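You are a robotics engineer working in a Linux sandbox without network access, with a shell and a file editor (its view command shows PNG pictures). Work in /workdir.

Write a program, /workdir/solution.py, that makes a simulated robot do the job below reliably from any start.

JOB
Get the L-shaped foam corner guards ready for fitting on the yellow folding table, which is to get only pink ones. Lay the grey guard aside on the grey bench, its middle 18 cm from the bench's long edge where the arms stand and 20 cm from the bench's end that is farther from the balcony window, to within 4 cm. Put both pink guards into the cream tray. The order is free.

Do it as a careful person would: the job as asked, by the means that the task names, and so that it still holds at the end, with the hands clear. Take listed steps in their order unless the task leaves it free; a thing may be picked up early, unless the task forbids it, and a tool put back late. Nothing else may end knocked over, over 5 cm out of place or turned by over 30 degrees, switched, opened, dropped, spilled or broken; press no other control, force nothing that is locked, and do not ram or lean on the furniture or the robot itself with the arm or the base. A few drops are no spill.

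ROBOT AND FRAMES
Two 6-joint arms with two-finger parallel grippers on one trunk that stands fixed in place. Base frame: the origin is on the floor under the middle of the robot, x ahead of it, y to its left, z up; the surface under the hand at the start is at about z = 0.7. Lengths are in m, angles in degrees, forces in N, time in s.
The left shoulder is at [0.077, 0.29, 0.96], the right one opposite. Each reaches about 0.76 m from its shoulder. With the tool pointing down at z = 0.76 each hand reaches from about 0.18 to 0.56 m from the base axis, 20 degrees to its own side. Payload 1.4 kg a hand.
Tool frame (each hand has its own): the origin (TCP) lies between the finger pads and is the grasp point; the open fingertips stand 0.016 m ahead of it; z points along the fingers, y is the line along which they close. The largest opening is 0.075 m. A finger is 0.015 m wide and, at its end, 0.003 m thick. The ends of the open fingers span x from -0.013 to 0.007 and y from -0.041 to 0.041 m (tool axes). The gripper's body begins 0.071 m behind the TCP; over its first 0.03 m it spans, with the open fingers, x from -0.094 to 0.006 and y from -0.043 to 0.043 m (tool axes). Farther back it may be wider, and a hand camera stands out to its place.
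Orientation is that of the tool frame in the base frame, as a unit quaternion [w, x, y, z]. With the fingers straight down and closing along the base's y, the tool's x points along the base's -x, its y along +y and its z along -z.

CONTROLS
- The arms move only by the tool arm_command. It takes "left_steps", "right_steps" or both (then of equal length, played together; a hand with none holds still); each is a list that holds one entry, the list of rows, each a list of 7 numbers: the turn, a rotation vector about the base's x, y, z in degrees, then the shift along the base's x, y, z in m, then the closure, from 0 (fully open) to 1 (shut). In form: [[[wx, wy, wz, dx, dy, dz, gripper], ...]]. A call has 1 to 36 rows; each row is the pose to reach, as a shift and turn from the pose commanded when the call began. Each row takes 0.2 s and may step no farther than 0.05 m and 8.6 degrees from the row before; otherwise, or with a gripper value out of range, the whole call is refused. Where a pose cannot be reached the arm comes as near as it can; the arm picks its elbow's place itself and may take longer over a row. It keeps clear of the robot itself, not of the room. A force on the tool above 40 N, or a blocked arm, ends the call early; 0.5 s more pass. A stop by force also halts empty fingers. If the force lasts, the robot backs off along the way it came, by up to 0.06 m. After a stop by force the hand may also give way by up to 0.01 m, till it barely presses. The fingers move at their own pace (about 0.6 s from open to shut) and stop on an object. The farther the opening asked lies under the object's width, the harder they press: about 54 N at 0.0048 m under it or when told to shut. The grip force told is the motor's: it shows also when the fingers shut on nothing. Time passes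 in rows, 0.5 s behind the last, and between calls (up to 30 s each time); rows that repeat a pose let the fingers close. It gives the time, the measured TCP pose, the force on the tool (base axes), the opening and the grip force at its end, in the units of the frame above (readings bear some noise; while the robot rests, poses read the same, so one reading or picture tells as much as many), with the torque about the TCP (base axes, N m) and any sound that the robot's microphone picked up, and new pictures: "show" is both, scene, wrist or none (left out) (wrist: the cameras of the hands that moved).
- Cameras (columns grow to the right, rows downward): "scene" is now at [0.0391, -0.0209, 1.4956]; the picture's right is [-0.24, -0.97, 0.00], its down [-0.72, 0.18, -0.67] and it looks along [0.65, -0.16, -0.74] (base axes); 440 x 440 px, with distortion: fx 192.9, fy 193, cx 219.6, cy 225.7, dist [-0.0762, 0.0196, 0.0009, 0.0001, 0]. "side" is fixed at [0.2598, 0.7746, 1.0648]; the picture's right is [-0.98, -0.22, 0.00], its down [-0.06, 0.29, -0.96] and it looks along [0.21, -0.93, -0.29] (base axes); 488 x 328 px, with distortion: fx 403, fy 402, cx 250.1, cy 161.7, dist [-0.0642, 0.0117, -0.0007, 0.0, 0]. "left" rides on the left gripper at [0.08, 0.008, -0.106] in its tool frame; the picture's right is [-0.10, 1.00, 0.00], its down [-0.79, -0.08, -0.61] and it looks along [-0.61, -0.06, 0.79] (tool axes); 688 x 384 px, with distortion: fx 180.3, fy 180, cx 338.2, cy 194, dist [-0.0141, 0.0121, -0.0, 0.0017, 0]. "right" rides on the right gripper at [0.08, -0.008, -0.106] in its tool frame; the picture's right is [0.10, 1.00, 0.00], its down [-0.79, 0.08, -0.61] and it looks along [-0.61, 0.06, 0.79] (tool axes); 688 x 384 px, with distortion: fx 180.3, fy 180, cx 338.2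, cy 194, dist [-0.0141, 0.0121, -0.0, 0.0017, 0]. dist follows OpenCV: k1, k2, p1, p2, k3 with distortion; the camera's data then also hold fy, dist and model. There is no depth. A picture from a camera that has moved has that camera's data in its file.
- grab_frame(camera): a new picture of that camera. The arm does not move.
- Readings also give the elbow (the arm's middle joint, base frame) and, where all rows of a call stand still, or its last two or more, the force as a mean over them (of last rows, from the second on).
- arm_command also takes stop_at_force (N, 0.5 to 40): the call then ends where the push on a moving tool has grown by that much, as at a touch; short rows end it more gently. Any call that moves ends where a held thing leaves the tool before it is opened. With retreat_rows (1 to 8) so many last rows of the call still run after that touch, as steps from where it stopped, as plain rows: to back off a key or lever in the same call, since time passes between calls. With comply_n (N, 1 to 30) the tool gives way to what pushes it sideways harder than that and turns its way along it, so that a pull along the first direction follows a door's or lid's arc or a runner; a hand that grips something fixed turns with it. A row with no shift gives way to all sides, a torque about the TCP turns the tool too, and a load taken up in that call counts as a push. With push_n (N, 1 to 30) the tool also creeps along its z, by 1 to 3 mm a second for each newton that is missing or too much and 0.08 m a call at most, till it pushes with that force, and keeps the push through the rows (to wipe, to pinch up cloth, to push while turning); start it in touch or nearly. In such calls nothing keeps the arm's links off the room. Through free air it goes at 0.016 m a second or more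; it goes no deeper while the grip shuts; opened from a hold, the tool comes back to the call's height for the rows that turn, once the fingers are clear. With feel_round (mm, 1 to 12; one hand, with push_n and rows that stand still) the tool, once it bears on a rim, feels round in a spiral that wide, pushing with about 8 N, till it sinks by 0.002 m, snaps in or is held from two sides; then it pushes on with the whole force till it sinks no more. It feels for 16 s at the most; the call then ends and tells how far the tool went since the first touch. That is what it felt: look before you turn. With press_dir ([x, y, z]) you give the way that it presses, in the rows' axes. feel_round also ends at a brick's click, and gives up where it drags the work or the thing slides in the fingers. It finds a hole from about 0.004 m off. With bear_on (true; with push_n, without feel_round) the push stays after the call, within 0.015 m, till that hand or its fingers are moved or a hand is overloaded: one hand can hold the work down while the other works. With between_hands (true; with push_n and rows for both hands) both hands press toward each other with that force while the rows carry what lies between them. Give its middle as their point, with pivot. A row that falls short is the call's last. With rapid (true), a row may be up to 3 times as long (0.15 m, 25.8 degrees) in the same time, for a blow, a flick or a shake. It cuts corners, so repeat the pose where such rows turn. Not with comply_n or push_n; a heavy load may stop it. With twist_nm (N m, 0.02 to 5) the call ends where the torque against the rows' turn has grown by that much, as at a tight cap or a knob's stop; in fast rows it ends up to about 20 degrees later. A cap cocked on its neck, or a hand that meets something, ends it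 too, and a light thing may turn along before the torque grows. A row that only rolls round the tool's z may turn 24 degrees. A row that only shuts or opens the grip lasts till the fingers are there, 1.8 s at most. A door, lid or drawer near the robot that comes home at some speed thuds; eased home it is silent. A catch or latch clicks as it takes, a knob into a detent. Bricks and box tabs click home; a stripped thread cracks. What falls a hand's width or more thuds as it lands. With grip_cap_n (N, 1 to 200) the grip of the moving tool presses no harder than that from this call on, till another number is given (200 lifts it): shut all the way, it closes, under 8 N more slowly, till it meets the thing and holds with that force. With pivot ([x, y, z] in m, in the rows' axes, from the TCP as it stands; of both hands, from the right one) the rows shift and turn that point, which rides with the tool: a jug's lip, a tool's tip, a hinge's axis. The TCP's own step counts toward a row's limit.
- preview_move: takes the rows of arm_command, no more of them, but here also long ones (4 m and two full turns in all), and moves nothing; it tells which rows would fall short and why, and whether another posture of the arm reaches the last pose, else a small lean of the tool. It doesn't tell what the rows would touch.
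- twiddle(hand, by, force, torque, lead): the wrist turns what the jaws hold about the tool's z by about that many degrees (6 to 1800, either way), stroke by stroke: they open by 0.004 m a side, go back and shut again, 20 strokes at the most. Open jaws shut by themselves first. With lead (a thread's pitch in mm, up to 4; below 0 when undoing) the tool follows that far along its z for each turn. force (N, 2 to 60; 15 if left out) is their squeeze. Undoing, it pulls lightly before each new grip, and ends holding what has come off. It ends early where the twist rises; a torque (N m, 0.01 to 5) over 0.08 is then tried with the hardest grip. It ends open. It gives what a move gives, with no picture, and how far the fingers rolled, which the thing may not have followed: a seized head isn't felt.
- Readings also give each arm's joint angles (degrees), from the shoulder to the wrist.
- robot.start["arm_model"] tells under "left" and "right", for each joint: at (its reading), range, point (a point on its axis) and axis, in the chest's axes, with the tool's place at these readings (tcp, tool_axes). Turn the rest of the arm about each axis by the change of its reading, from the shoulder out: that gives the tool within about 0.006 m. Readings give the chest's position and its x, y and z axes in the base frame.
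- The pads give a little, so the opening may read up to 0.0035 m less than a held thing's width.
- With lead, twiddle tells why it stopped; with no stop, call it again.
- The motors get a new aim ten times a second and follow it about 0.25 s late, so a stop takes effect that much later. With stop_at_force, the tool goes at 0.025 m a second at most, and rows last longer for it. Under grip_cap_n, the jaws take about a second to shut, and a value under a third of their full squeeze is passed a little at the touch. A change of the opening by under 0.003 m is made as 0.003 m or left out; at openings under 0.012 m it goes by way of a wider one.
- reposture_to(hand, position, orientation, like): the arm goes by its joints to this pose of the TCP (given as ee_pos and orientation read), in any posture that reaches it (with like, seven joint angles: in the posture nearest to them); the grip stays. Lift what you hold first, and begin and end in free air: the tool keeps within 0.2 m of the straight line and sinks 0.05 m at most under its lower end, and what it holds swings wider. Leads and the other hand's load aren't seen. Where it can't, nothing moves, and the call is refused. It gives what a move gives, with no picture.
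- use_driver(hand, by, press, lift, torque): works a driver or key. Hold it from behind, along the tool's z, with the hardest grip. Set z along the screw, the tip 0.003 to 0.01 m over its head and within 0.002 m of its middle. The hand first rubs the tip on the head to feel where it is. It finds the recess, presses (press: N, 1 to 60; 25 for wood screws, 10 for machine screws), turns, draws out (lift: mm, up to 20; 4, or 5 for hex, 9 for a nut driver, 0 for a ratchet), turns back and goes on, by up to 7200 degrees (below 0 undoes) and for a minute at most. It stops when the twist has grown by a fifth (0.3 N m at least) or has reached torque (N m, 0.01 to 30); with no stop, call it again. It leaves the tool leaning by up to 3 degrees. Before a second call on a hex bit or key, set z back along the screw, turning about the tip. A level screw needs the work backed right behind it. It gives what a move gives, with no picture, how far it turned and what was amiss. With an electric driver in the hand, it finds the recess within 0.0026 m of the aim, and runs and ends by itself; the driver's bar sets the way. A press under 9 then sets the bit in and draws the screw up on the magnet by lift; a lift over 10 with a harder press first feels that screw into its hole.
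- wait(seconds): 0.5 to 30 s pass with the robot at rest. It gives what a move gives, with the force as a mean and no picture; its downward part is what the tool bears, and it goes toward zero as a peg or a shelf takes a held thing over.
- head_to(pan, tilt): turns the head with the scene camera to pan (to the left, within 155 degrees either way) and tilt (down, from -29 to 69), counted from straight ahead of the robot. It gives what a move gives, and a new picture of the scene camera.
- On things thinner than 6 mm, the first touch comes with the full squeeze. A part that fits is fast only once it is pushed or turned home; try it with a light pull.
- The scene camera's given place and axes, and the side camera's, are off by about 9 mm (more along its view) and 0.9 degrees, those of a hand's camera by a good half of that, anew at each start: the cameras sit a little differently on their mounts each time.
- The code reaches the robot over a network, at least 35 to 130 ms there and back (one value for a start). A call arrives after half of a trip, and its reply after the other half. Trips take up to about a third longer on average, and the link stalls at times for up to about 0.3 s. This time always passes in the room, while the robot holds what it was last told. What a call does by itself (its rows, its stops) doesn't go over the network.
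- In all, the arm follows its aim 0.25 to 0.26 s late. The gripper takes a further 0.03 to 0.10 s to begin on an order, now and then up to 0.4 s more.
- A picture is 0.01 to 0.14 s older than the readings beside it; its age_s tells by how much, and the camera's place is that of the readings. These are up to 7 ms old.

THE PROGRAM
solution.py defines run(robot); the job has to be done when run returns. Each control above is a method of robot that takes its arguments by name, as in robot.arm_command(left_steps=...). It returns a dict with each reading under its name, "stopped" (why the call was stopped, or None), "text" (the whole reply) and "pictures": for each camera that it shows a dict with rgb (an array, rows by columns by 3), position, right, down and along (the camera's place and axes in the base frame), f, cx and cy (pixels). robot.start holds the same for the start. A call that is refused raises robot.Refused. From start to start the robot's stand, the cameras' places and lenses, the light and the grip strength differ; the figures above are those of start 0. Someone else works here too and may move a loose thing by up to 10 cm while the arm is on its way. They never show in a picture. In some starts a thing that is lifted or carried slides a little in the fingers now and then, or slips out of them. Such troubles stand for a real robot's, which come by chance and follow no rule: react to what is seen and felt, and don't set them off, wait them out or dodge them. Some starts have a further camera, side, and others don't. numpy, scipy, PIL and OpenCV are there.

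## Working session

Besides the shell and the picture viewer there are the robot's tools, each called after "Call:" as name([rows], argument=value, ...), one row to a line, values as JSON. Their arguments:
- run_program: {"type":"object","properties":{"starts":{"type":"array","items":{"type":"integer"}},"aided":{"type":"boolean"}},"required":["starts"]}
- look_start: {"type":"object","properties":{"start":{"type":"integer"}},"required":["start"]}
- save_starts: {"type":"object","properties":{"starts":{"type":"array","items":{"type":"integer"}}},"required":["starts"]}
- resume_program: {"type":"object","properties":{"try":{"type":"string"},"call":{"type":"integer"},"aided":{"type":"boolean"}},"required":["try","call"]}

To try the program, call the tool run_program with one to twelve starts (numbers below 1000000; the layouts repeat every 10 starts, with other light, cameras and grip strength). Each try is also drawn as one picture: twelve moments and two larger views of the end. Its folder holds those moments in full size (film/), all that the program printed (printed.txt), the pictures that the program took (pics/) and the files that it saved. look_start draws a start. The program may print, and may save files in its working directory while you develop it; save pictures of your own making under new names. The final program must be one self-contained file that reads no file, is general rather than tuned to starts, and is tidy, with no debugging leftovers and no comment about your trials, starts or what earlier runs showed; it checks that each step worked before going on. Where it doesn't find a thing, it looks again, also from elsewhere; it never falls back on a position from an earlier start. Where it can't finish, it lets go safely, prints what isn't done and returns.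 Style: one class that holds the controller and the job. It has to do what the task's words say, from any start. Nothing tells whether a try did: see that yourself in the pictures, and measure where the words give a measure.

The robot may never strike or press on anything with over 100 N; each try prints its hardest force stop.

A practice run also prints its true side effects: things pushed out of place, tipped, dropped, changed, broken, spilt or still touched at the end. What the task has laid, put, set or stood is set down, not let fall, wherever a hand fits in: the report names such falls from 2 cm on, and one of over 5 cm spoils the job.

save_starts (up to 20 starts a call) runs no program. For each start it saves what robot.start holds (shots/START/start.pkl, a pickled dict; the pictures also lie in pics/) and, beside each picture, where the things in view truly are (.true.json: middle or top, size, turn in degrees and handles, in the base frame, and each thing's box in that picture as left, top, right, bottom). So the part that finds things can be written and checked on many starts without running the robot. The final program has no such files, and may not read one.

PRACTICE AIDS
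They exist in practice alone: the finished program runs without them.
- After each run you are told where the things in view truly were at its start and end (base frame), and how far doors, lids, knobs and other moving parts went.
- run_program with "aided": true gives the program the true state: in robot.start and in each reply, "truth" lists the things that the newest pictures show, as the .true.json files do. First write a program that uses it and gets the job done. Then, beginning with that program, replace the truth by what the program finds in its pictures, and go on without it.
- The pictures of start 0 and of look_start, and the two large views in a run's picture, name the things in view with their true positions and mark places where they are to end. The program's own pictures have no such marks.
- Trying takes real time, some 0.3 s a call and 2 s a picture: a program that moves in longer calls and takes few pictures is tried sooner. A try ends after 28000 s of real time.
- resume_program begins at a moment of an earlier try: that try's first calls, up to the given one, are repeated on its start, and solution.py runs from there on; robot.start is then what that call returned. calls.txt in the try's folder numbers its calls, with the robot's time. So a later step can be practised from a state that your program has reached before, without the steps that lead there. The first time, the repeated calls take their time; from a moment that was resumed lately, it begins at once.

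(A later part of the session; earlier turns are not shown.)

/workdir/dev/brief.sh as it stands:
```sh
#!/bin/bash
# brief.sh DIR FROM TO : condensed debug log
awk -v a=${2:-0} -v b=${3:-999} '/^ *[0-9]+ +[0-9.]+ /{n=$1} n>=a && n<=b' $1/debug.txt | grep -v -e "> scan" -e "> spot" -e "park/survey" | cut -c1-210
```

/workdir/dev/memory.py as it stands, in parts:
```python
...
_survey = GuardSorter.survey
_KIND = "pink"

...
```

```bash
cd /workdir; dev/brief.sh runs/068_start145 0 100 | grep -v -e "truth spare" -e "line_up/pull" | cut -c1-200 | head -120
```

```text
  1  131.6 head_to {'pan': 90, 'tilt': 0}
      truth corner guard [0.441, -0.087, 0.724] 1.0 111
      truth guard tray [0.489, -0.13, 0.717] 0.0 0
      truth corner guard [0.512, 0.23, 0.717] 0.0 90
  2  134.7 head_to {'pan': -90, 'tilt': 0}
      truth corner guard [0.441, -0.087, 0.724] 1.0 111
      truth guard tray [0.489, -0.13, 0.717] 0.0 0
      truth corner guard [0.512, 0.23, 0.717] 0.0 90
      > find_window 1
  3  136.8 head_to {'pan': -8, 'tilt': 55}
      truth corner guard [0.441, -0.087, 0.724] 1.0 111
      truth guard tray [0.489, -0.13, 0.717] 0.0 0
      truth corner guard [0.512, 0.23, 0.717] 0.0 90
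      > survey bench [0.4695 0.0662 0.1] tray [0.4942 -0.1208 0.7] grey [0.5055 -0.3200 7.8] pinks ([0.5187 0.2400 0.6], [0.4478 -0.0793 180.2]) offset [0. 0. 0.]
      > next_move (pink, [0.4478 -0.0793 180.2], (right, -1, 0, 25), [0.4246 0.0461 150.1])
  4  147.4 calibrate/transfer    right  [ 0.4191 -0.1046  0.9047] [-3.4, -2.5, -0.5] 0.0665 0.0 
      > calibrate [ 2.7  1.2 -6.4]
  5  152.3 hover/transfer        right  [ 0.3965 -0.0839  0.8484] [-4.2, -2.3, -0.1] 0.0665 0.0 
  6  153.5 hover/transfer        right  [ 0.4217 -0.069   0.8076] [-7.6, -4.2, 1.6] 0.0665 0.0 
      > sight_guard guess [0.4478 -0.0793 180.2] -> None
      > sight_leaning guess [0.4478 -0.0793 180.2] -> ([0.4537 -0.0669 93.8], 0.035, 0.013)
  7  169.6 hover/lay_flat        right  [ 0.3884 -0.0871  0.8469] [-2.9, -3.2, 0.4] 0.0665 0.1 
  8  170.6 hover/lay_flat        right  [ 0.3875 -0.0879  0.8482] [-3.2, -3.8, 0.6] 0.0665 0.1 
  9  171.8 hover/lay_flat        right  [ 0.411  -0.0723  0.808 ] [-4.9, -3.1, 1.1] 0.0665 0.1 
 10  172.9 lay_flat/transfer     right  [ 0.4291 -0.0572  0.7987] [-3.6, -3.3, 0.5] 0.0665 0.1 
 11  174.3 pick/lay_flat         right  [ 0.4311 -0.0554  0.7636] [-0.4, 0.3, 1.3] 0.0665 0.1 
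 12  175.3 pick/lay_flat         right  [ 0.425  -0.0598  0.7575] [-1.6, -2.1, 1.1] 0.0665 0.0 
 13  180.0 set_gap/pick          right  [ 0.4253 -0.0609  0.7557] [-0.3, 0.8, -0.4] 0.0182 5.9 
      > pick True aim [ 0.4279 -0.058   0.76  ]
 14  181.9 carry/lay_flat        right  [ 0.426  -0.0627  0.8186] [0.0, 0.2, -1.4] 0.0168 5.6 
 15  184.1 carry/lay_flat        right  [0.4319 0.0332 0.7988] [-3.6, -6.3, 1.5] 0.0168 5.9 
 16  185.3 set_down/lay_flat     right  [0.4298 0.0405 0.7771] [-0.3, -0.8, 1.2] 0.0168 4.8 
 17  186.5 set_down/lay_flat     right  [0.429  0.0403 0.7552] [0.4, 0.3, 1.4] 0.0168 5.8 
 18  187.9 set_gap/let_go        right  [0.4289 0.0401 0.7543] [0.8, -1.6, 2.4] 0.0458 0.0 
      > transfer slipped True
 22  196.0 head_to {'pan': -8, 'tilt': 55}
      truth corner guard [0.439, 0.006, 0.717] 34.0 90
      truth guard tray [0.482, -0.133, 0.717] 2.0 0
      truth corner guard [0.512, 0.23, 0.717] 0.0 90
      > survey bench [0.4692 0.0665 0.1] tray [0.4871 -0.1234 3.0] grey [0.5046 -0.3190 8.6] pinks ([0.5183 0.2405 1.2], [0.4435 0.0078 216.0]) offset [0. 0. 0.]
      > next_move (pink, [0.4435 0.0078 216.0], (left, -1, 1, 30), [0.4550 -0.0850 228.0])
 23  206.8 calibrate/transfer    left   [0.4168 0.1018 0.9026] [-4.0, 2.8, -0.5] 0.0658 0.0 
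      > calibrate [1.  2.8 3.2]
 24  208.4 hover/transfer        left   [0.3806 0.0519 0.8495] [0.8, -0.4, 1.7] 0.0658 0.0 
 25  209.6 hover/transfer        left   [0.4024 0.0346 0.8082] [-6.4, 4.6, 2.4] 0.0658 0.1 
      > sight_guard guess [0.4435 0.0078 216.0] -> ([0.4397 0.0026 214.6], 0.001)
 26  211.9 close_in/transfer     left   [0.4178 0.0182 0.7638] [-4.4, 3.5, 0.3] 0.0658 0.1 
      > sight_guard guess [0.4397 0.0026 214.6] -> ([0.4371 -0.0011 217.4], -0.001)
 27  214.1 pick/transfer         left   [0.414  0.0135 0.7241] [-2.8, 3.4, 1.4] 0.0658 0.1 
 28  218.0 set_gap/pick          left   [0.4147 0.0134 0.724 ] [-3.0, 3.2, 3.2] 0.029 2.9 
      > pick True aim [0.4134 0.0125 0.7241]
 29  219.4 carry/transfer        left   [0.4107 0.0173 0.7816] [-0.1, 0.9, -1.9] 0.0262 4.5 
 30  221.2 carry/transfer        left   [ 0.4226 -0.0742  0.7945] [0.4, 0.3, 0.4] 0.0014 0.1 stopped in row 4 (left hand): the held thing left the tool; the commanded pose is now the measured one
     TEXT ['stopped in row 4 (left hand): the held thing left the tool; the commanded pose is now the measured one']
 31  222.8 set_gap/let_go        left   [ 0.4225 -0.0742  0.7944] [-1.2, 0.0, 0.8] 0.0462 0.1 
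      > transfer slipped True
 33  227.9 head_to {'pan': -8, 'tilt': 55}
      truth corner guard [0.435, -0.075, 0.725] 21.0 114
      truth guard tray [0.482, -0.133, 0.717] 2.0 0
      truth corner guard [0.512, 0.23, 0.717] 0.0 90
      > survey bench [0.4655 0.0611 0.1] tray [0.4838 -0.1294 2.9] grey [0.5018 -0.3248 6.7] pinks ([0.5135 0.2342 0.4], [0.4407 -0.0734 204.2]) offset [-4. -5.  0.]
      > next_move (pink, [0.4407 -0.0734 204.2], (right, 1, 1, 25), [0.4512 -0.0810 227.9])
 34  240.3 hover/transfer        right  [ 0.3977 -0.1299  0.85  ] [-4.6, -2.0, 0.5] 0.0658 0.0 
 35  241.5 hover/transfer        right  [ 0.4238 -0.1157  0.8105] [-4.1, -1.2, 0.7] 0.0658 0.1 
      > sight_guard guess [0.4407 -0.0734 204.2] -> None
      > sight_leaning guess [0.4407 -0.0734 204.2] -> ([0.4427 -0.0745 102.5], 0.043, 0.047)
 36  255.5 hover/lay_flat        right  [ 0.3746 -0.0995  0.849 ] [-0.1, 0.3, 0.0] 0.0658 0.2 
 37  256.7 hover/lay_flat        right  [ 0.3975 -0.0841  0.8093] [-2.7, -2.8, 0.5] 0.0658 0.1 
 38  257.9 lay_flat/transfer     right  [ 0.4188 -0.0683  0.808 ] [-3.7, -2.7, 0.3] 0.0658 0.0 
 39  259.3 pick/lay_flat         right  [ 0.4187 -0.0675  0.7701] [0.4, 0.4, 2.1] 0.0658 0.0 
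 40  260.3 pick/lay_flat         right  [ 0.4174 -0.0674  0.7674] [2.4, 2.0, 1.1] 0.0658 0.6 
 41  265.1 set_gap/pick          right  [ 0.4124 -0.0718  0.7654] [-0.9, -1.9, 1.1] 0.015 5.8 
 42  266.7 set_gap/let_go        right  [ 0.4124 -0.0717  0.7655] [0.2, -0.2, -0.1] 0.0658 0.0 
      > pick False aim [ 0.4158 -0.0697  0.7678]
      > transfer slipped True
 46  274.0 head_to {'pan': -8, 'tilt': 55}
      truth corner guard [0.426, -0.113, 0.725] 9.0 115
      truth guard tray [0.478, -0.137, 0.717] 5.0 0
      truth corner guard [0.512, 0.23, 0.717] 0.0 90
      > survey bench [0.4654 0.0628 0.1] tray [0.4792 -0.1329 4.8] grey [0.5015 -0.3256 8.2] pinks ([0.5146 0.2356 0.7], [0.4306 -0.1110 186.9]) offset [-4. -5.  0.]
      > next_move (pink, [0.4306 -0.1110 186.9], (right, 1, 1, 25), [0.4204 0.0428 180.1])
 47  283.6 hover/transfer        right  [ 0.3758 -0.1626  0.8479] [-3.3, -1.2, 0.4] 0.0658 0.0 
 48  284.8 hover/transfer        right  [ 0.4051 -0.1501  0.8095] [-4.3, -2.6, 1.2] 0.0658 0.1 
      > sight_guard guess [0.4306 -0.1110 186.9] -> ([0.4275 -0.1056 192.3], 0.000)
 49  286.8 close_in/transfer     right  [ 0.421  -0.1326  0.7624] [-3.5, -0.9, 1.0] 0.0658 0.0 
      > sight_guard guess [0.4275 -0.1056 192.3] -> ([0.4245 -0.1052 192.4], -0.001)
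      > line_up True aim [ 0.4306 -0.1373  0.7238]
 56  294.9 pick/pull_clear       right  [ 0.4313 -0.1366  0.7353] [0.5, -0.3, 2.4] 0.0658 0.1 
 57  299.7 set_gap/pick          right  [ 0.4306 -0.1356  0.7352] [-1.4, 0.7, 4.4] 0.0178 4.9 
      > pick True aim [ 0.4306 -0.1373  0.7348]
 58  301.4 pull_clear/transfer   right  [ 0.4278 -0.1386  0.7362] [0.9, 0.5, -1.2] 0.0164 5.9 
 59  302.8 pull_clear/transfer   right  [ 0.4559 -0.1393  0.7551] [-4.2, -0.7, 3.0] 0.0164 5.3 
 60  303.9 pull_clear/transfer   right  [ 0.455  -0.1382  0.7364] [-2.0, 0.6, 1.5] 0.0164 5.0 
 61  305.3 set_gap/let_go        right  [ 0.455  -0.1378  0.7363] [-3.3, -0.8, 1.7] 0.0462 0.1 
      > pull_clear [0.4306 -0.1110 192.4]
      > transfer slipped True
 65  314.2 head_to {'pan': -8, 'tilt': 55}
      truth corner guard [0.457, -0.115, 0.719] 16.0 90
      truth guard tray [0.478, -0.137, 0.717] 5.0 0
      truth corner guard [0.512, 0.23, 0.717] 0.0 90
      > survey bench [0.4624 0.0665 0.1] tray [0.4761 -0.1276 4.7] grey [0.4984 -0.3194 8.3] pinks ([0.5104 0.2394 2.0], [0.4555 -0.1080 196.9]) offset [-7.  0.  0.]
      > next_move (pink, [0.4555 -0.1080 196.9], (right, -1, 1, 25), [0.5193 -0.1642 229.7])
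 66  322.7 hover/transfer        right  [ 0.3962 -0.1105  0.8505] [-2.7, -2.9, 0.5] 0.0661 0.0 
 67  323.9 hover/transfer        right  [ 0.4186 -0.0983  0.8112] [-5.4, -3.5, 1.9] 0.0661 0.0 
      > sight_guard guess [0.4555 -0.1080 196.9] -> ([0.4583 -0.1055 190.8], 0.002)
 68  326.0 close_in/transfer     right  [ 0.4435 -0.0833  0.7649] [-4.8, -2.9, 2.0] 0.0661 0.0 
      > sight_guard guess [0.4583 -0.1055 190.8] -> ([0.4555 -0.1048 192.3], -0.001)
 69  327.9 line_up/transfer      right  [ 0.4403 -0.0839  0.7963] [0.4, 0.1, -1.9] 0.0661 0.0 
 70  328.9 line_up/transfer      right  [ 0.4401 -0.0836  0.7961] [-0.1, -0.6, -1.6] 0.0661 0.2 
 71  329.9 line_up/transfer      right  [ 0.4442 -0.08    0.7959] [-0.9, -2.5, 1.4] 0.0661 0.1 
 72  331.1 line_up/transfer      right  [ 0.4411 -0.0807  0.7754] [2.2, 1.8, 1.8] 0.0661 0.1 
 73  332.1 line_up/transfer      right  [ 0.4392 -0.082   0.7673] [-0.2, -0.8, 2.4] 0.0661 0.2 
 74  333.1 line_up/transfer      right  [ 0.4396 -0.082   0.7594] [0.0, -0.4, 1.8] 0.0661 0.1 
      > line_up True aim [ 0.4398 -0.0824  0.7243]
 75  334.5 pick/transfer         right  [ 0.4398 -0.0825  0.7255] [-0.2, -0.5, 2.8] 0.0661 0.0 
 76  338.9 set_gap/pick          right  [ 0.4407 -0.0821  0.7245] [0.9, 0.4, 2.0] 0.0273 7.0 
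      > pick True aim [ 0.4398 -0.0824  0.7243]
 77  340.2 carry/transfer        right  [ 0.4374 -0.0853  0.7845] [0.1, 0.2, -2.7] 0.0266 4.7 
 78  342.2 carry/transfer        right  [ 0.4908 -0.1567  0.7871] [-2.0, 0.4, -0.6] 0.0266 4.1 
      > sight_tray guess [0.4762 -0.1244 4.7] -> [0.4768 -0.1330 2.0]
```

Call:
resume_program(try="039_start204", call=57, aided=true)

```text
start 204: the program ran to its end; ended at 305 s after 65 calls; force stops 0; side effects: none; picture: runs/069_start204/film.png
truly, at the start (base frame, m): spare corner guard middle [0.562, -0.08, 0.719], turned -90.0 degrees; grey bench top [0.515, 0.105, 0.7], turned -90.0 degrees; corner guard middle [0.542, 0.12, 0.717], turned -90.0 degrees; guard tray middle [0.54, -0.08, 0.717], turned -90.0 degrees; corner guard middle [0.562, 0.28, 0.717], turned -90.0 degrees
truly, at the end (base frame, m): spare corner guard middle [0.551, -0.3, 0.717], turned -135.0 degrees; grey bench top [0.515, 0.105, 0.7], turned -90.0 degrees; corner guard middle [0.507, 0.009, 0.719], turned -140.0 degrees; guard tray middle [0.536, -0.04, 0.717], turned -86.0 degrees; corner guard middle [0.558, -0.072, 0.719], turned -176.0 degrees
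truly, parts that move: inner table legs turns from 0 (shut) to 60 (open) degrees: -0 at the start, -0 to -0 on the way, -0 at the end
Done: the grey guard lies aside and both pink guards are in the tray.
```

```bash
cd /workdir; dev/brief.sh runs/069_start204 0 100 | grep -v -e "truth spare" -e "line_up/" | cut -c1-200 | head -120
```

```text
  1  123.6 head_to {'pan': 90, 'tilt': 0}
      truth corner guard [0.562, 0.28, 0.717] 0.0 90
  2  126.8 head_to {'pan': -90, 'tilt': 0}
      truth corner guard [0.562, 0.28, 0.717] 0.0 90
      > find_window 1
  3  128.9 head_to {'pan': -8, 'tilt': 55}
      truth corner guard [0.502, 0.081, 0.725] -79.0 118
      truth guard tray [0.536, -0.04, 0.717] 4.0 0
      truth corner guard [0.562, 0.28, 0.717] 0.0 90
      > survey bench [0.5159 0.1291 0.3] tray [0.5380 -0.0227 4.3] grey [0.5617 -0.2785 324.0] pinks ([0.5657 0.3009 0.9], [0.5066 0.0967 282.9]) offset [0. 0. 0.]
      > next_move (pink, [0.5066 0.0967 282.9], (left, 1, 0, 30), [0.5008 0.1490 270.3])
  4  139.6 calibrate/transfer    left   [0.4706 0.1035 0.9007] [-4.0, 2.5, -0.3] 0.0665 0.0 
      > calibrate [ 8.2 -1.2 -1.1]
  5  141.7 hover/transfer        left   [0.4921 0.1169 0.8483] [-3.5, 0.8, 1.8] 0.0665 0.2 
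  6  142.9 hover/transfer        left   [0.5159 0.1066 0.8053] [-3.9, 1.7, 1.5] 0.0665 0.0 
      > sight_guard guess [0.5066 0.0967 282.9] -> None
      > sight_leaning guess [0.5066 0.0967 282.9] -> ([0.4780 0.0971 -158.2], 0.029, 0.029)
  7  155.2 hover/lay_flat        left   [0.4379 0.1012 0.8461] [1.2, 0.5, 0.3] 0.0665 0.2 
  8  156.5 hover/lay_flat        left   [0.4614 0.089  0.8082] [-3.5, 1.2, 0.7] 0.0665 0.1 
  9  157.9 lay_flat/transfer     left   [0.4802 0.068  0.7915] [-10.4, 2.9, 0.0] 0.0665 0.0 
 10  159.4 pick/lay_flat         left   [0.4794 0.068  0.7563] [-0.7, 0.8, 1.1] 0.0665 0.0 
 11  163.4 set_gap/pick          left   [0.4784 0.0689 0.752 ] [-5.8, 3.7, 2.0] 0.0301 9.0 
      > pick True aim [0.4776 0.0698 0.7537]
 12  164.9 carry/lay_flat        left   [0.4763 0.0749 0.8078] [-0.2, -1.2, -2.3] 0.0281 5.0 
 13  167.1 carry/lay_flat        left   [0.4841 0.1853 0.7795] [6.1, -0.7, -0.3] 0.0255 4.5 
 14  168.4 set_down/lay_flat     left   [0.4905 0.1783 0.7681] [0.3, 0.5, 2.9] 0.0255 4.4 
 15  170.2 set_down/lay_flat     left   [0.4845 0.1772 0.7506] [-2.6, 0.4, 3.6] 0.0244 5.7 
 16  171.6 set_gap/let_go        left   [0.4836 0.1768 0.7494] [-3.3, 0.7, 3.5] 0.0465 0.1 
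      > transfer slipped True
 20  182.3 head_to {'pan': -8, 'tilt': 55}
      truth corner guard [0.502, 0.176, 0.717] -60.0 90
      truth guard tray [0.536, -0.04, 0.717] 4.0 0
      truth corner guard [0.562, 0.28, 0.717] 0.0 90
      > survey bench [0.5157 0.1287 0.4] tray [0.5386 -0.0226 4.5] grey [0.5603 -0.2785 324.0] pinks ([0.5039 0.1916 300.7], [0.5642 0.2986 1.8]) offset [0. 0. 0.]
      > next_move (pink, [0.5039 0.1916 300.7], (left, -1, 0, 25), [0.5097 0.0253 319.5])
 21  196.0 hover/transfer        left   [0.4407 0.1922 0.844 ] [-4.2, 0.2, -0.1] 0.0665 0.1 
 22  197.2 hover/transfer        left   [0.4695 0.1835 0.8055] [-8.1, 1.5, 0.5] 0.0665 0.0 
      > sight_guard guess [0.5039 0.1916 300.7] -> ([0.4995 0.1799 300.8], -0.002)
 23  199.7 close_in/transfer     left   [0.4836 0.1577 0.7614] [-4.8, 2.3, 1.4] 0.0665 0.0 
      > sight_guard guess [0.4995 0.1799 300.8] -> ([0.4999 0.1785 300.6], -0.001)
 24  202.1 pick/transfer         left   [0.487  0.1562 0.7233] [-4.4, 1.7, 0.8] 0.0665 0.0 
 25  206.0 set_gap/pick          left   [0.4896 0.1539 0.7229] [-1.3, 1.0, 0.6] 0.0281 9.3 
      > pick True aim [0.4837 0.1565 0.7238]
 26  208.3 carry/transfer        left   [0.4859 0.0972 0.7768] [-0.4, 0.2, -2.9] 0.0248 5.6 
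 27  210.1 carry/transfer        left   [ 0.5002 -0.0085  0.7927] [-7.1, 3.7, 1.2] 0.0235 6.4 
      > sight_tray guess [0.5347 -0.0357 4.5] -> [0.5347 -0.0377 5.3]
 28  213.9 set_down/transfer     left   [ 0.4997 -0.0169  0.7711] [0.8, 0.5, 1.3] 0.0235 6.2 
 29  215.5 set_down/transfer     left   [ 0.4993 -0.0174  0.7263] [2.6, -1.3, 3.5] 0.0235 6.3 
 30  217.0 set_gap/let_go        left   [ 0.4991 -0.0171  0.7241] [2.2, -0.8, 2.4] 0.0465 0.1 
      > transfer slipped False
 34  226.8 head_to {'pan': -8, 'tilt': 55}
      truth corner guard [0.507, 0.009, 0.719] -50.0 90
      truth guard tray [0.536, -0.04, 0.717] 4.0 0
      truth corner guard [0.562, 0.28, 0.717] 0.0 90
      > survey bench [0.5107 0.1180 0.5] tray [0.5332 -0.0375 4.3] grey [0.5573 -0.2919 320.0] pinks ([0.5585 0.2813 0.1], [0.5055 0.0097 312.2]) offset [ -4. -12.   0.]
      > next_move (pink, [0.5585 0.2813 0.1], (left, 1, 0, 25), [0.4656 0.1376 300.5])
 35  235.2 hover/transfer        left   [0.5237 0.3135 0.8453] [-5.6, 1.7, 0.1] 0.0665 0.0 
 36  236.4 hover/transfer        left   [0.5522 0.3137 0.8057] [-4.6, 0.3, -0.1] 0.0665 0.0 
      > sight_guard guess [0.5585 0.2813 0.1] -> ([0.5634 0.2793 2.1], -0.002)
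 37  238.8 close_in/transfer     left   [0.5729 0.3054 0.7619] [-5.2, 0.1, 0.8] 0.0665 0.0 
      > sight_guard guess [0.5634 0.2793 2.1] -> ([0.5635 0.2771 1.8], -0.002)
 38  241.1 pick/transfer         left   [0.5761 0.3029 0.7273] [0.5, 0.4, 1.9] 0.0665 0.0 
 39  242.2 pick/transfer         left   [0.5727 0.3014 0.7235] [1.2, 0.3, 0.7] 0.0665 0.0 
 40  246.1 set_gap/pick          left   [0.5718 0.3019 0.7213] [-1.6, 0.5, 0.9] 0.0292 9.1 
      > pick True aim [0.5733 0.3026 0.7234]
 41  247.4 carry/transfer        left   [0.5689 0.3073 0.7434] [0.7, -0.5, -2.1] 0.0271 4.3 
 42  250.0 carry/transfer        left   [0.4994 0.1463 0.7502] [5.8, -1.8, -2.1] 0.0248 5.3 
 43  251.3 set_down/transfer     left   [0.4991 0.135  0.7338] [-2.9, 1.4, 2.4] 0.0248 4.7 
 44  252.3 set_down/transfer     left   [0.5009 0.1345 0.7252] [-1.7, 1.4, 2.0] 0.0248 4.8 
 45  253.8 set_gap/let_go        left   [0.5011 0.1347 0.7251] [0.1, 0.8, 1.4] 0.0458 0.0 
      > transfer slipped False
 49  261.9 head_to {'pan': -8, 'tilt': 55}
      truth corner guard [0.507, 0.009, 0.719] -50.0 90
      truth guard tray [0.536, -0.04, 0.717] 4.0 0
      truth corner guard [0.478, 0.131, 0.717] -61.0 90
      > survey bench [0.5156 0.1172 0.5] tray [0.5374 -0.0393 4.2] grey [0.5629 -0.2944 318.0] pinks ([0.4795 0.1293 299.0], [0.5116 0.0077 309.6]) offset [  1. -14.   0.]
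      > next_move (pink, [0.4795 0.1293 299.0], (right, -1, 1, 30), [0.5500 -0.0735 274.2])
 50  270.8 calibrate/transfer    right  [ 0.4618 -0.1008  0.8981] [-4.0, -2.5, -1.6] 0.0662 0.1 
      > calibrate [-4.8  4.3  7.5]
 51  274.2 hover/transfer        right  [0.4296 0.0701 0.8486] [-5.5, -4.7, -0.9] 0.0662 0.0 
 52  275.4 hover/transfer        right  [0.4516 0.0923 0.8101] [-5.1, -4.1, 0.8] 0.0662 0.1 
      > sight_guard guess [0.4795 0.1293 299.0] -> ([0.4772 0.1300 298.5], 0.001)
 53  277.9 close_in/transfer     right  [0.4597 0.1088 0.7632] [-3.6, -3.7, 1.2] 0.0662 0.0 
      > sight_guard guess [0.4772 0.1300 298.5] -> ([0.4765 0.1289 298.6], 0.002)
 54  280.1 pick/transfer         right  [0.4596 0.1101 0.7323] [0.4, 0.7, 0.7] 0.0662 0.0 
 55  281.2 pick/transfer         right  [0.4591 0.1086 0.7293] [0.6, 1.5, 1.1] 0.0662 0.1 
 56  285.1 set_gap/pick          right  [0.4585 0.1078 0.7264] [-3.3, -3.4, 1.1] 0.0285 5.7 
      > pick True aim [0.4594 0.1075 0.7269]
 57  287.0 carry/transfer        right  [0.4615 0.0816 0.7775] [0.7, 0.3, -2.5] 0.026 4.6 
 58  289.4 carry/transfer        right  [ 0.5185 -0.0852  0.7866] [8.9, 3.4, -2.5] 0.026 4.7 
      > sight_tray guess [0.5344 -0.0397 4.2] -> [0.5391 -0.0416 3.5]
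 59  293.1 set_down/transfer     right  [ 0.5282 -0.087   0.7695] [-7.1, -2.6, 2.2] 0.026 4.8 
 60  294.6 set_down/transfer     right  [ 0.5308 -0.0879  0.7308] [-0.3, 1.4, 1.1] 0.026 4.3 
 61  296.0 set_gap/let_go        right  [ 0.5307 -0.088   0.7306] [-0.2, 0.3, 2.6] 0.046 0.1 
      > transfer slipped False
 65  304.9 head_to {'pan': -8, 'tilt': 55}
      truth corner guard [0.507, 0.009, 0.719] -50.0 90
      truth guard tray [0.536, -0.04, 0.717] 4.0 0
      truth corner guard [0.558, -0.072, 0.719] -86.0 90
      > survey bench [0.5142 0.1160 0.4] tray [0.5362 -0.0362 4.1] grey [0.5598 -0.2919 324.0] pinks ([0.5105 0.0115 310.9], [0.5603 -0.0693 272.1]) offset [ -2. -13.   0.]
      > next_move None
```

```bash
cd /workdir; cat dev/core.py dev/wrap.py > solution.py; sed 's/_KIND = "pink"/_KIND = "grey"/' dev/memory.py >> solution.py; tail -15 solution.py
```

```text
# ---- resumed runs only: the memory of the slip that came just before the resumed moment ----
_survey = GuardSorter.survey
_KIND = "grey"


def _first_survey(self):
    _survey(self)
    if not hasattr(self, "_once"):
        self._once = True
        fallen = self.grey if _KIND == "grey" else min(self.pinks, key=lambda p: self.apart(p, self.tray))
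        self.slipped = {_KIND: [g for g in self.guards() if g is not fallen]}
        self.failed = [("left", 1)]


GuardSorter.survey = _first_survey
```

Call:
resume_program(try="060_start432630", call=20, aided=true)

```text
start 432630: the program ran to its end; ended at 240 s after 78 calls; force stops 0; side effects: none; picture: runs/070_start432630/film.png
truly, at the start (base frame, m): spare corner guard middle [0.512, -0.08, 0.719], turned -90.0 degrees; grey bench top [0.465, 0.105, 0.7], turned -90.0 degrees; corner guard middle [0.492, 0.12, 0.717], turned -90.0 degrees; guard tray middle [0.49, -0.08, 0.717], turned -90.0 degrees; corner guard middle [0.512, 0.28, 0.717], turned -90.0 degrees
truly, at the end (base frame, m): spare corner guard middle [0.497, -0.311, 0.717], turned 176.0 degrees; grey bench top [0.465, 0.105, 0.7], turned -90.0 degrees; corner guard middle [0.448, -0.036, 0.719], turned -45.0 degrees; guard tray middle [0.49, -0.08, 0.717], turned -90.0 degrees; corner guard middle [0.522, -0.109, 0.719], turned -91.0 degrees
Done: the grey guard lies aside and both pink guards are in the tray.
```

```bash
cd /workdir; cp dev/core.py solution.py; cp dev/core.py dev/final_v11.py; md5sum solution.py; python -m pyflakes solution.py 2>&1 | head; awk '{ if (length($0)>m) m=length($0) } END {print m}' solution.py
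```

```text
c5b02da4e13cc4eec4f15a273e3d936a  solution.py
python3.13: No module named pyflakes
144
```

Call:
run_program(starts=[551000,562111,573222,584333,595444,606555,617666,628777,639888,641999,652010,663121])

```text
start 551000: the program ran to its end; ended at 161 s after 65 calls; force stops 0; side effects: none; picture: runs/071_start551000/film.png
truly, at the start (base frame, m): spare corner guard middle [0.512, -0.08, 0.719], turned -90.0 degrees; grey bench top [0.465, 0.105, 0.7], turned -90.0 degrees; corner guard middle [0.492, 0.12, 0.717], turned -90.0 degrees; guard tray middle [0.49, -0.08, 0.717], turned -90.0 degrees; corner guard middle [0.512, 0.28, 0.717], turned -90.0 degrees
truly, at the end (base frame, m): spare corner guard middle [0.5, -0.304, 0.717], turned -95.0 degrees; grey bench top [0.465, 0.105, 0.7], turned -90.0 degrees; corner guard middle [0.453, -0.035, 0.719], turned -45.0 degrees; guard tray middle [0.49, -0.08, 0.717], turned -90.0 degrees; corner guard middle [0.511, -0.11, 0.719], turned -106.0 degrees
truly, parts that move: spray bottle trigger turns from 0 (shut) to 20 (open) degrees: -0 at the start, -0 to -0 on the way, -0 at the end; inner table legs turns from 0 (shut) to 60 (open) degrees: -0 at the start, -0 to -0 on the way, -0 at the end
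Done: the grey guard lies aside and both pink guards are in the tray.

start 562111: the program ran to its end; ended at 163 s after 68 calls; force stops 0; side effects: none; picture: runs/071_start562111/film.png
truly, at the start (base frame, m): spare corner guard middle [0.562, -0.08, 0.719], turned -90.0 degrees; grey bench top [0.515, 0.105, 0.7], turned -90.0 degrees; corner guard middle [0.542, 0.12, 0.717], turned -90.0 degrees; guard tray middle [0.54, -0.08, 0.717], turned -90.0 degrees; corner guard middle [0.562, 0.28, 0.717], turned -90.0 degrees
truly, at the end (base frame, m): spare corner guard middle [0.546, -0.292, 0.717], turned -87.0 degrees; grey bench top [0.515, 0.105, 0.7], turned -90.0 degrees; corner guard middle [0.498, -0.042, 0.719], turned -131.0 degrees; guard tray middle [0.54, -0.08, 0.717], turned -90.0 degrees; corner guard middle [0.568, -0.1, 0.719], turned -90.0 degrees
Done: the grey guard lies aside and both pink guards are in the tray.

start 573222: the program ran to its end; ended at 158 s after 66 calls; force stops 0; side effects: none; picture: runs/071_start573222/film.png
truly, at the start (base frame, m): spare corner guard middle [0.512, -0.13, 0.719], turned -90.0 degrees; grey bench top [0.465, 0.055, 0.7], turned -90.0 degrees; corner guard middle [0.492, 0.07, 0.717], turned -90.0 degrees; guard tray middle [0.49, -0.13, 0.717], turned -90.0 degrees; corner guard middle [0.512, 0.23, 0.717], turned -90.0 degrees
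truly, at the end (base frame, m): spare corner guard middle [0.499, -0.358, 0.717], turned -88.0 degrees; grey bench top [0.465, 0.055, 0.7], turned -90.0 degrees; corner guard middle [0.457, -0.093, 0.719], turned -104.0 degrees; guard tray middle [0.49, -0.13, 0.717], turned -90.0 degrees; corner guard middle [0.521, -0.159, 0.719], turned -88.0 degrees
truly, parts that move: spray bottle trigger turns from 0 (shut) to 20 (open) degrees: -0 at the start, -0 to -0 on the way, -0 at the end; inner table legs turns from 0 (shut) to 60 (open) degrees: -0 at the start, -0 to -0 on the way, -0 at the end
Done: the grey guard lies aside and both pink guards are in the tray.

start 584333: the program ran to its end; ended at 133 s after 53 calls; force stops 0; side effects: none; picture: runs/071_start584333/film.png
truly, at the start (base frame, m): spare corner guard middle [0.512, -0.08, 0.719], turned -90.0 degrees; grey bench top [0.465, 0.105, 0.7], turned -90.0 degrees; corner guard middle [0.492, 0.12, 0.717], turned -90.0 degrees; guard tray middle [0.49, -0.08, 0.717], turned -90.0 degrees; corner guard middle [0.512, 0.28, 0.717], turned -90.0 degrees
truly, at the end (base frame, m): spare corner guard middle [0.502, -0.295, 0.717], turned -85.0 degrees; grey bench top [0.465, 0.105, 0.7], turned -90.0 degrees; corner guard middle [0.455, -0.04, 0.719], turned -45.0 degrees; guard tray middle [0.49, -0.08, 0.717], turned -90.0 degrees; corner guard middle [0.456, -0.113, 0.719], turned -138.0 degrees
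Done: the grey guard lies aside and both pink guards are in the tray.

start 595444: the program ran to its end; ended at 164 s after 67 calls; force stops 0; side effects: none; picture: runs/071_start595444/film.png
truly, at the start (base frame, m): spare corner guard middle [0.562, -0.08, 0.719], turned -90.0 degrees; grey bench top [0.515, 0.105, 0.7], turned -90.0 degrees; corner guard middle [0.542, 0.12, 0.717], turned -90.0 degrees; guard tray middle [0.54, -0.08, 0.717], turned -90.0 degrees; corner guard middle [0.562, 0.28, 0.717], turned -90.0 degrees
truly, at the end (base frame, m): spare corner guard middle [0.545, -0.296, 0.717], turned -87.0 degrees; grey bench top [0.515, 0.105, 0.7], turned -90.0 degrees; corner guard middle [0.498, -0.042, 0.719], turned -132.0 degrees; guard tray middle [0.539, -0.081, 0.717], turned -90.0 degrees; corner guard middle [0.559, -0.113, 0.719], turned -57.0 degrees
Done: the grey guard lies aside and both pink guards are in the tray.

start 606555: the program ran to its end; ended at 154 s after 66 calls; force stops 0; side effects: none; picture: runs/071_start606555/film.png
truly, at the start (base frame, m): spare corner guard middle [0.512, -0.13, 0.719], turned -90.0 degrees; grey bench top [0.465, 0.055, 0.7], turned -90.0 degrees; corner guard middle [0.492, 0.07, 0.717], turned -90.0 degrees; guard tray middle [0.49, -0.13, 0.717], turned -90.0 degrees; corner guard middle [0.512, 0.23, 0.717], turned -90.0 degrees
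truly, at the end (base frame, m): spare corner guard middle [0.502, -0.336, 0.717], turned -87.0 degrees; grey bench top [0.465, 0.055, 0.7], turned -90.0 degrees; corner guard middle [0.455, -0.093, 0.719], turned -104.0 degrees; guard tray middle [0.49, -0.13, 0.717], turned -90.0 degrees; corner guard middle [0.521, -0.155, 0.719], turned -89.0 degrees
truly, parts that move: spray bottle trigger turns from 0 (shut) to 20 (open) degrees: -0 at the start, -0 to -0 on the way, -0 at the end; inner table legs turns from 0 (shut) to 60 (open) degrees: -0 at the start, -0 to -0 on the way, -0 at the end
Done: the grey guard lies aside and both pink guards are in the tray.

start 617666: the program ran to its end; ended at 165 s after 66 calls; force stops 0; side effects: none; picture: runs/071_start617666/film.png
truly, at the start (base frame, m): spare corner guard middle [0.512, -0.08, 0.719], turned -90.0 degrees; grey bench top [0.465, 0.105, 0.7], turned -90.0 degrees; corner guard middle [0.492, 0.12, 0.717], turned -90.0 degrees; guard tray middle [0.49, -0.08, 0.717], turned -90.0 degrees; corner guard middle [0.512, 0.28, 0.717], turned -90.0 degrees
truly, at the end (base frame, m): spare corner guard middle [0.496, -0.299, 0.717], turned -88.0 degrees; grey bench top [0.465, 0.105, 0.7], turned -90.0 degrees; corner guard middle [0.453, -0.036, 0.719], turned -46.0 degrees; guard tray middle [0.49, -0.08, 0.717], turned -90.0 degrees; corner guard middle [0.464, -0.123, 0.719], turned -42.0 degrees
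Done: the grey guard lies aside and both pink guards are in the tray.

start 628777: the program ran to its end; ended at 162 s after 66 calls; force stops 0; side effects: none; picture: runs/071_start628777/film.png
truly, at the start (base frame, m): spare corner guard middle [0.562, -0.08, 0.719], turned -90.0 degrees; grey bench top [0.515, 0.105, 0.7], turned -90.0 degrees; corner guard middle [0.542, 0.12, 0.717], turned -90.0 degrees; guard tray middle [0.54, -0.08, 0.717], turned -90.0 degrees; corner guard middle [0.562, 0.28, 0.717], turned -90.0 degrees
truly, at the end (base frame, m): spare corner guard middle [0.548, -0.3, 0.717], turned -87.0 degrees; grey bench top [0.515, 0.105, 0.7], turned -90.0 degrees; corner guard middle [0.495, -0.04, 0.719], turned -131.0 degrees; guard tray middle [0.538, -0.08, 0.717], turned -90.0 degrees; corner guard middle [0.564, -0.097, 0.719], turned -89.0 degrees
Done: the grey guard lies aside and both pink guards are in the tray.

start 639888: the program ran to its end; ended at 193 s after 78 calls; force stops 0; side effects: none; picture: runs/071_start639888/film.png
truly, at the start (base frame, m): spare corner guard middle [0.512, -0.13, 0.719], turned -90.0 degrees; grey bench top [0.465, 0.055, 0.7], turned -90.0 degrees; corner guard middle [0.492, 0.07, 0.717], turned -90.0 degrees; guard tray middle [0.49, -0.13, 0.717], turned -90.0 degrees; corner guard middle [0.512, 0.23, 0.717], turned -90.0 degrees
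truly, at the end (base frame, m): spare corner guard middle [0.501, -0.336, 0.717], turned -86.0 degrees; grey bench top [0.465, 0.055, 0.7], turned -90.0 degrees; corner guard middle [0.445, -0.091, 0.719], turned -123.0 degrees; guard tray middle [0.49, -0.13, 0.717], turned -90.0 degrees; corner guard middle [0.515, -0.15, 0.719], turned -73.0 degrees
truly, parts that move: inner table legs turns from 0 (shut) to 60 (open) degrees: -0 at the start, -0 to -0 on the way, -0 at the end
Done: the grey guard lies aside and both pink guards are in the tray.

start 641999: the program ran to its end; ended at 160 s after 66 calls; force stops 0; side effects: none; picture: runs/071_start641999/film.png
truly, at the start (base frame, m): spare corner guard middle [0.512, -0.13, 0.719], turned -90.0 degrees; grey bench top [0.465, 0.055, 0.7], turned -90.0 degrees; corner guard middle [0.492, 0.07, 0.717], turned -90.0 degrees; guard tray middle [0.49, -0.13, 0.717], turned -90.0 degrees; corner guard middle [0.512, 0.23, 0.717], turned -90.0 degrees
truly, at the end (base frame, m): spare corner guard middle [0.498, -0.337, 0.717], turned -83.0 degrees; grey bench top [0.465, 0.055, 0.7], turned -90.0 degrees; corner guard middle [0.465, -0.081, 0.719], turned -136.0 degrees; guard tray middle [0.49, -0.13, 0.717], turned -90.0 degrees; corner guard middle [0.519, -0.154, 0.719], turned -89.0 degrees
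truly, parts that move: inner table legs turns from 0 (shut) to 60 (open) degrees: -0 at the start, -0 to -0 on the way, -0 at the end
Done: the grey guard lies aside and both pink guards are in the tray.

start 652010: the program ran to its end; ended at 161 s after 65 calls; force stops 0; side effects: none; picture: runs/071_start652010/film.png
truly, at the start (base frame, m): spare corner guard middle [0.512, -0.08, 0.719], turned -90.0 degrees; grey bench top [0.465, 0.105, 0.7], turned -90.0 degrees; corner guard middle [0.492, 0.12, 0.717], turned -90.0 degrees; guard tray middle [0.49, -0.08, 0.717], turned -90.0 degrees; corner guard middle [0.512, 0.28, 0.717], turned -90.0 degrees
truly, at the end (base frame, m): spare corner guard middle [0.503, -0.314, 0.717], turned -92.0 degrees; grey bench top [0.465, 0.105, 0.7], turned -90.0 degrees; corner guard middle [0.45, -0.039, 0.719], turned -45.0 degrees; guard tray middle [0.49, -0.08, 0.717], turned -90.0 degrees; corner guard middle [0.468, -0.129, 0.719], turned -41.0 degrees
truly, parts that move: spray bottle trigger turns from 0 (shut) to 20 (open) degrees: -0 at the start, -0 to -0 on the way, -0 at the end
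Done: the grey guard lies aside and both pink guards are in the tray.

start 663121: the program ran to its end; ended at 158 s after 66 calls; force stops 0; side effects: none; picture: runs/071_start663121/film.png
truly, at the start (base frame, m): spare corner guard middle [0.562, -0.08, 0.719], turned -90.0 degrees; grey bench top [0.515, 0.105, 0.7], turned -90.0 degrees; corner guard middle [0.542, 0.12, 0.717], turned -90.0 degrees; guard tray middle [0.54, -0.08, 0.717], turned -90.0 degrees; corner guard middle [0.562, 0.28, 0.717], turned -90.0 degrees
truly, at the end (base frame, m): spare corner guard middle [0.545, -0.299, 0.717], turned -88.0 degrees; grey bench top [0.515, 0.105, 0.7], turned -90.0 degrees; corner guard middle [0.497, -0.039, 0.719], turned -131.0 degrees; guard tray middle [0.54, -0.08, 0.717], turned -90.0 degrees; corner guard middle [0.566, -0.101, 0.719], turned -91.0 degrees
Done: the grey guard lies aside and both pink guards are in the tray.
```

```bash
cd /workdir; cat dev/ends.py; python dev/ends.py 071
```

```text
import sys, glob
from PIL import Image, ImageDraw
tiles=[]
def tile(f,label):
    im=Image.open(f).convert('RGB'); w,h=im.size
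    c=im.crop((int(w*.33),int(h*.44),int(w*.75),int(h*.68))).resize((320,183),Image.LANCZOS)
    c=c.point(lambda v:min(255,int(v*1.5)))
    ImageDraw.Draw(c).text((4,4),label,fill='yellow'); tiles.append(c)
for d in sorted(glob.glob(f'runs/{sys.argv[1]}_*')):
    tile(sorted(glob.glob(d+'/pics/*_scene.png'))[-1],d.split('start')[1]+' end')
for f in sys.argv[2:]: tile(f,f.split('start')[1])
W=Image.new('RGB',(1280,183*((len(tiles)+3)//4)))
for i,c in enumerate(tiles): W.paste(c,(320*(i%4),183*(i//4)))
W.save('/tmp/a.png')
```

View /tmp/a.png

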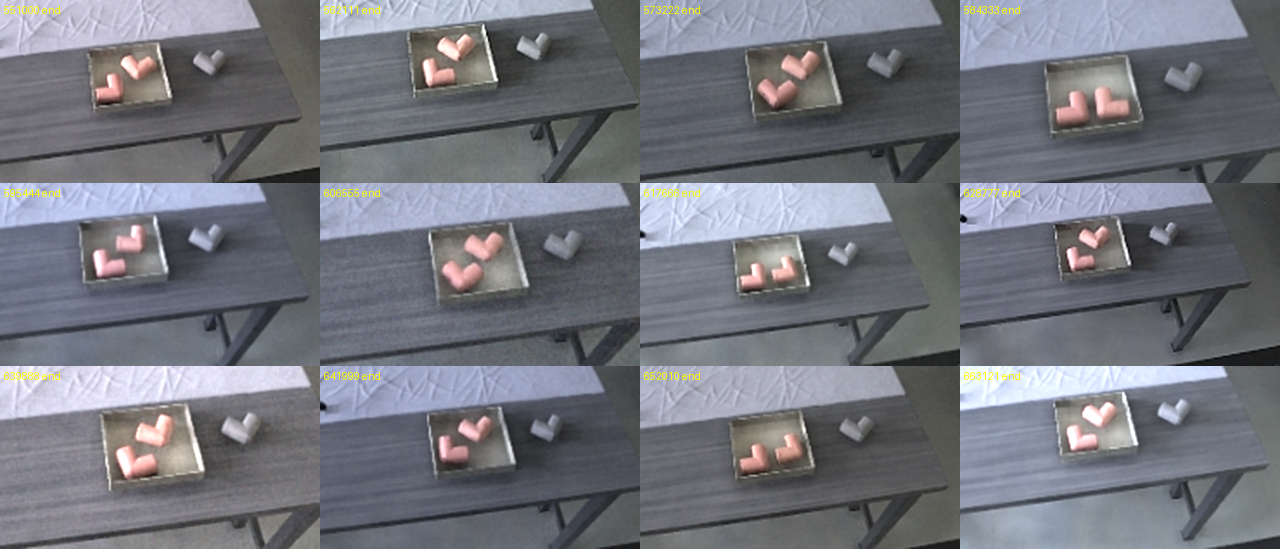

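```bash
cd /workdir; ls runs/071_start639888/pics | grep png | tr '\n' ' '; echo; awk '{printf "%s:%s ", $1, substr($4,1,1)}' runs/071_start639888/calls.txt; echo; ls runs/071_start639888 runs/071_start639888/film
```

```text
000_left.png 000_right.png 000_scene.png 000_side.png 001_scene.png 002_scene.png 006_scene.png 007_right.png 010_right.png 011_right.png 028_scene.png 029_left.png 032_left.png 033_left.png 039_left.png 048_scene.png 051_left.png 052_left.png 067_scene.png 070_right.png 071_right.png 082_scene.png 085_right.png 086_right.png 092_right.png 100_scene.png 
1:h 2:h 3:a 4:a 5:h 6:a 7:a 8:a 9:a 10:a 11:a 12:a 13:a 14:a 15:a 16:a 17:a 18:a 19:a 20:a 21:h 22:a 23:a 24:a 25:a 26:a 27:a 28:a 29:a 30:a 31:a 32:a 33:a 34:a 35:a 36:h 37:a 38:a 39:a 40:a 41:a 42:a 43:a 44:a 45:a 46:a 47:a 48:a 49:a 50:a 51:h 52:a 53:a 54:a 55:a 56:a 57:a 58:a 59:a 60:a 61:a 62:a 63:h 64:a 65:a 66:a 67:a 68:a 69:a 70:a 71:a 72:a 73:a 74:a 75:a 76:a 77:a 78:h 
runs/071_start639888:
calls.txt
film
film.png
pics
printed.txt
solution.py

runs/071_start639888/film:
00_0s.png
01_12s.png
02_27s.png
03_39s.png
04_51s.png
05_72s.png
06_91s.png
07_110s.png
08_131s.png
09_149s.png
10_173s.png
11_193s.png
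```

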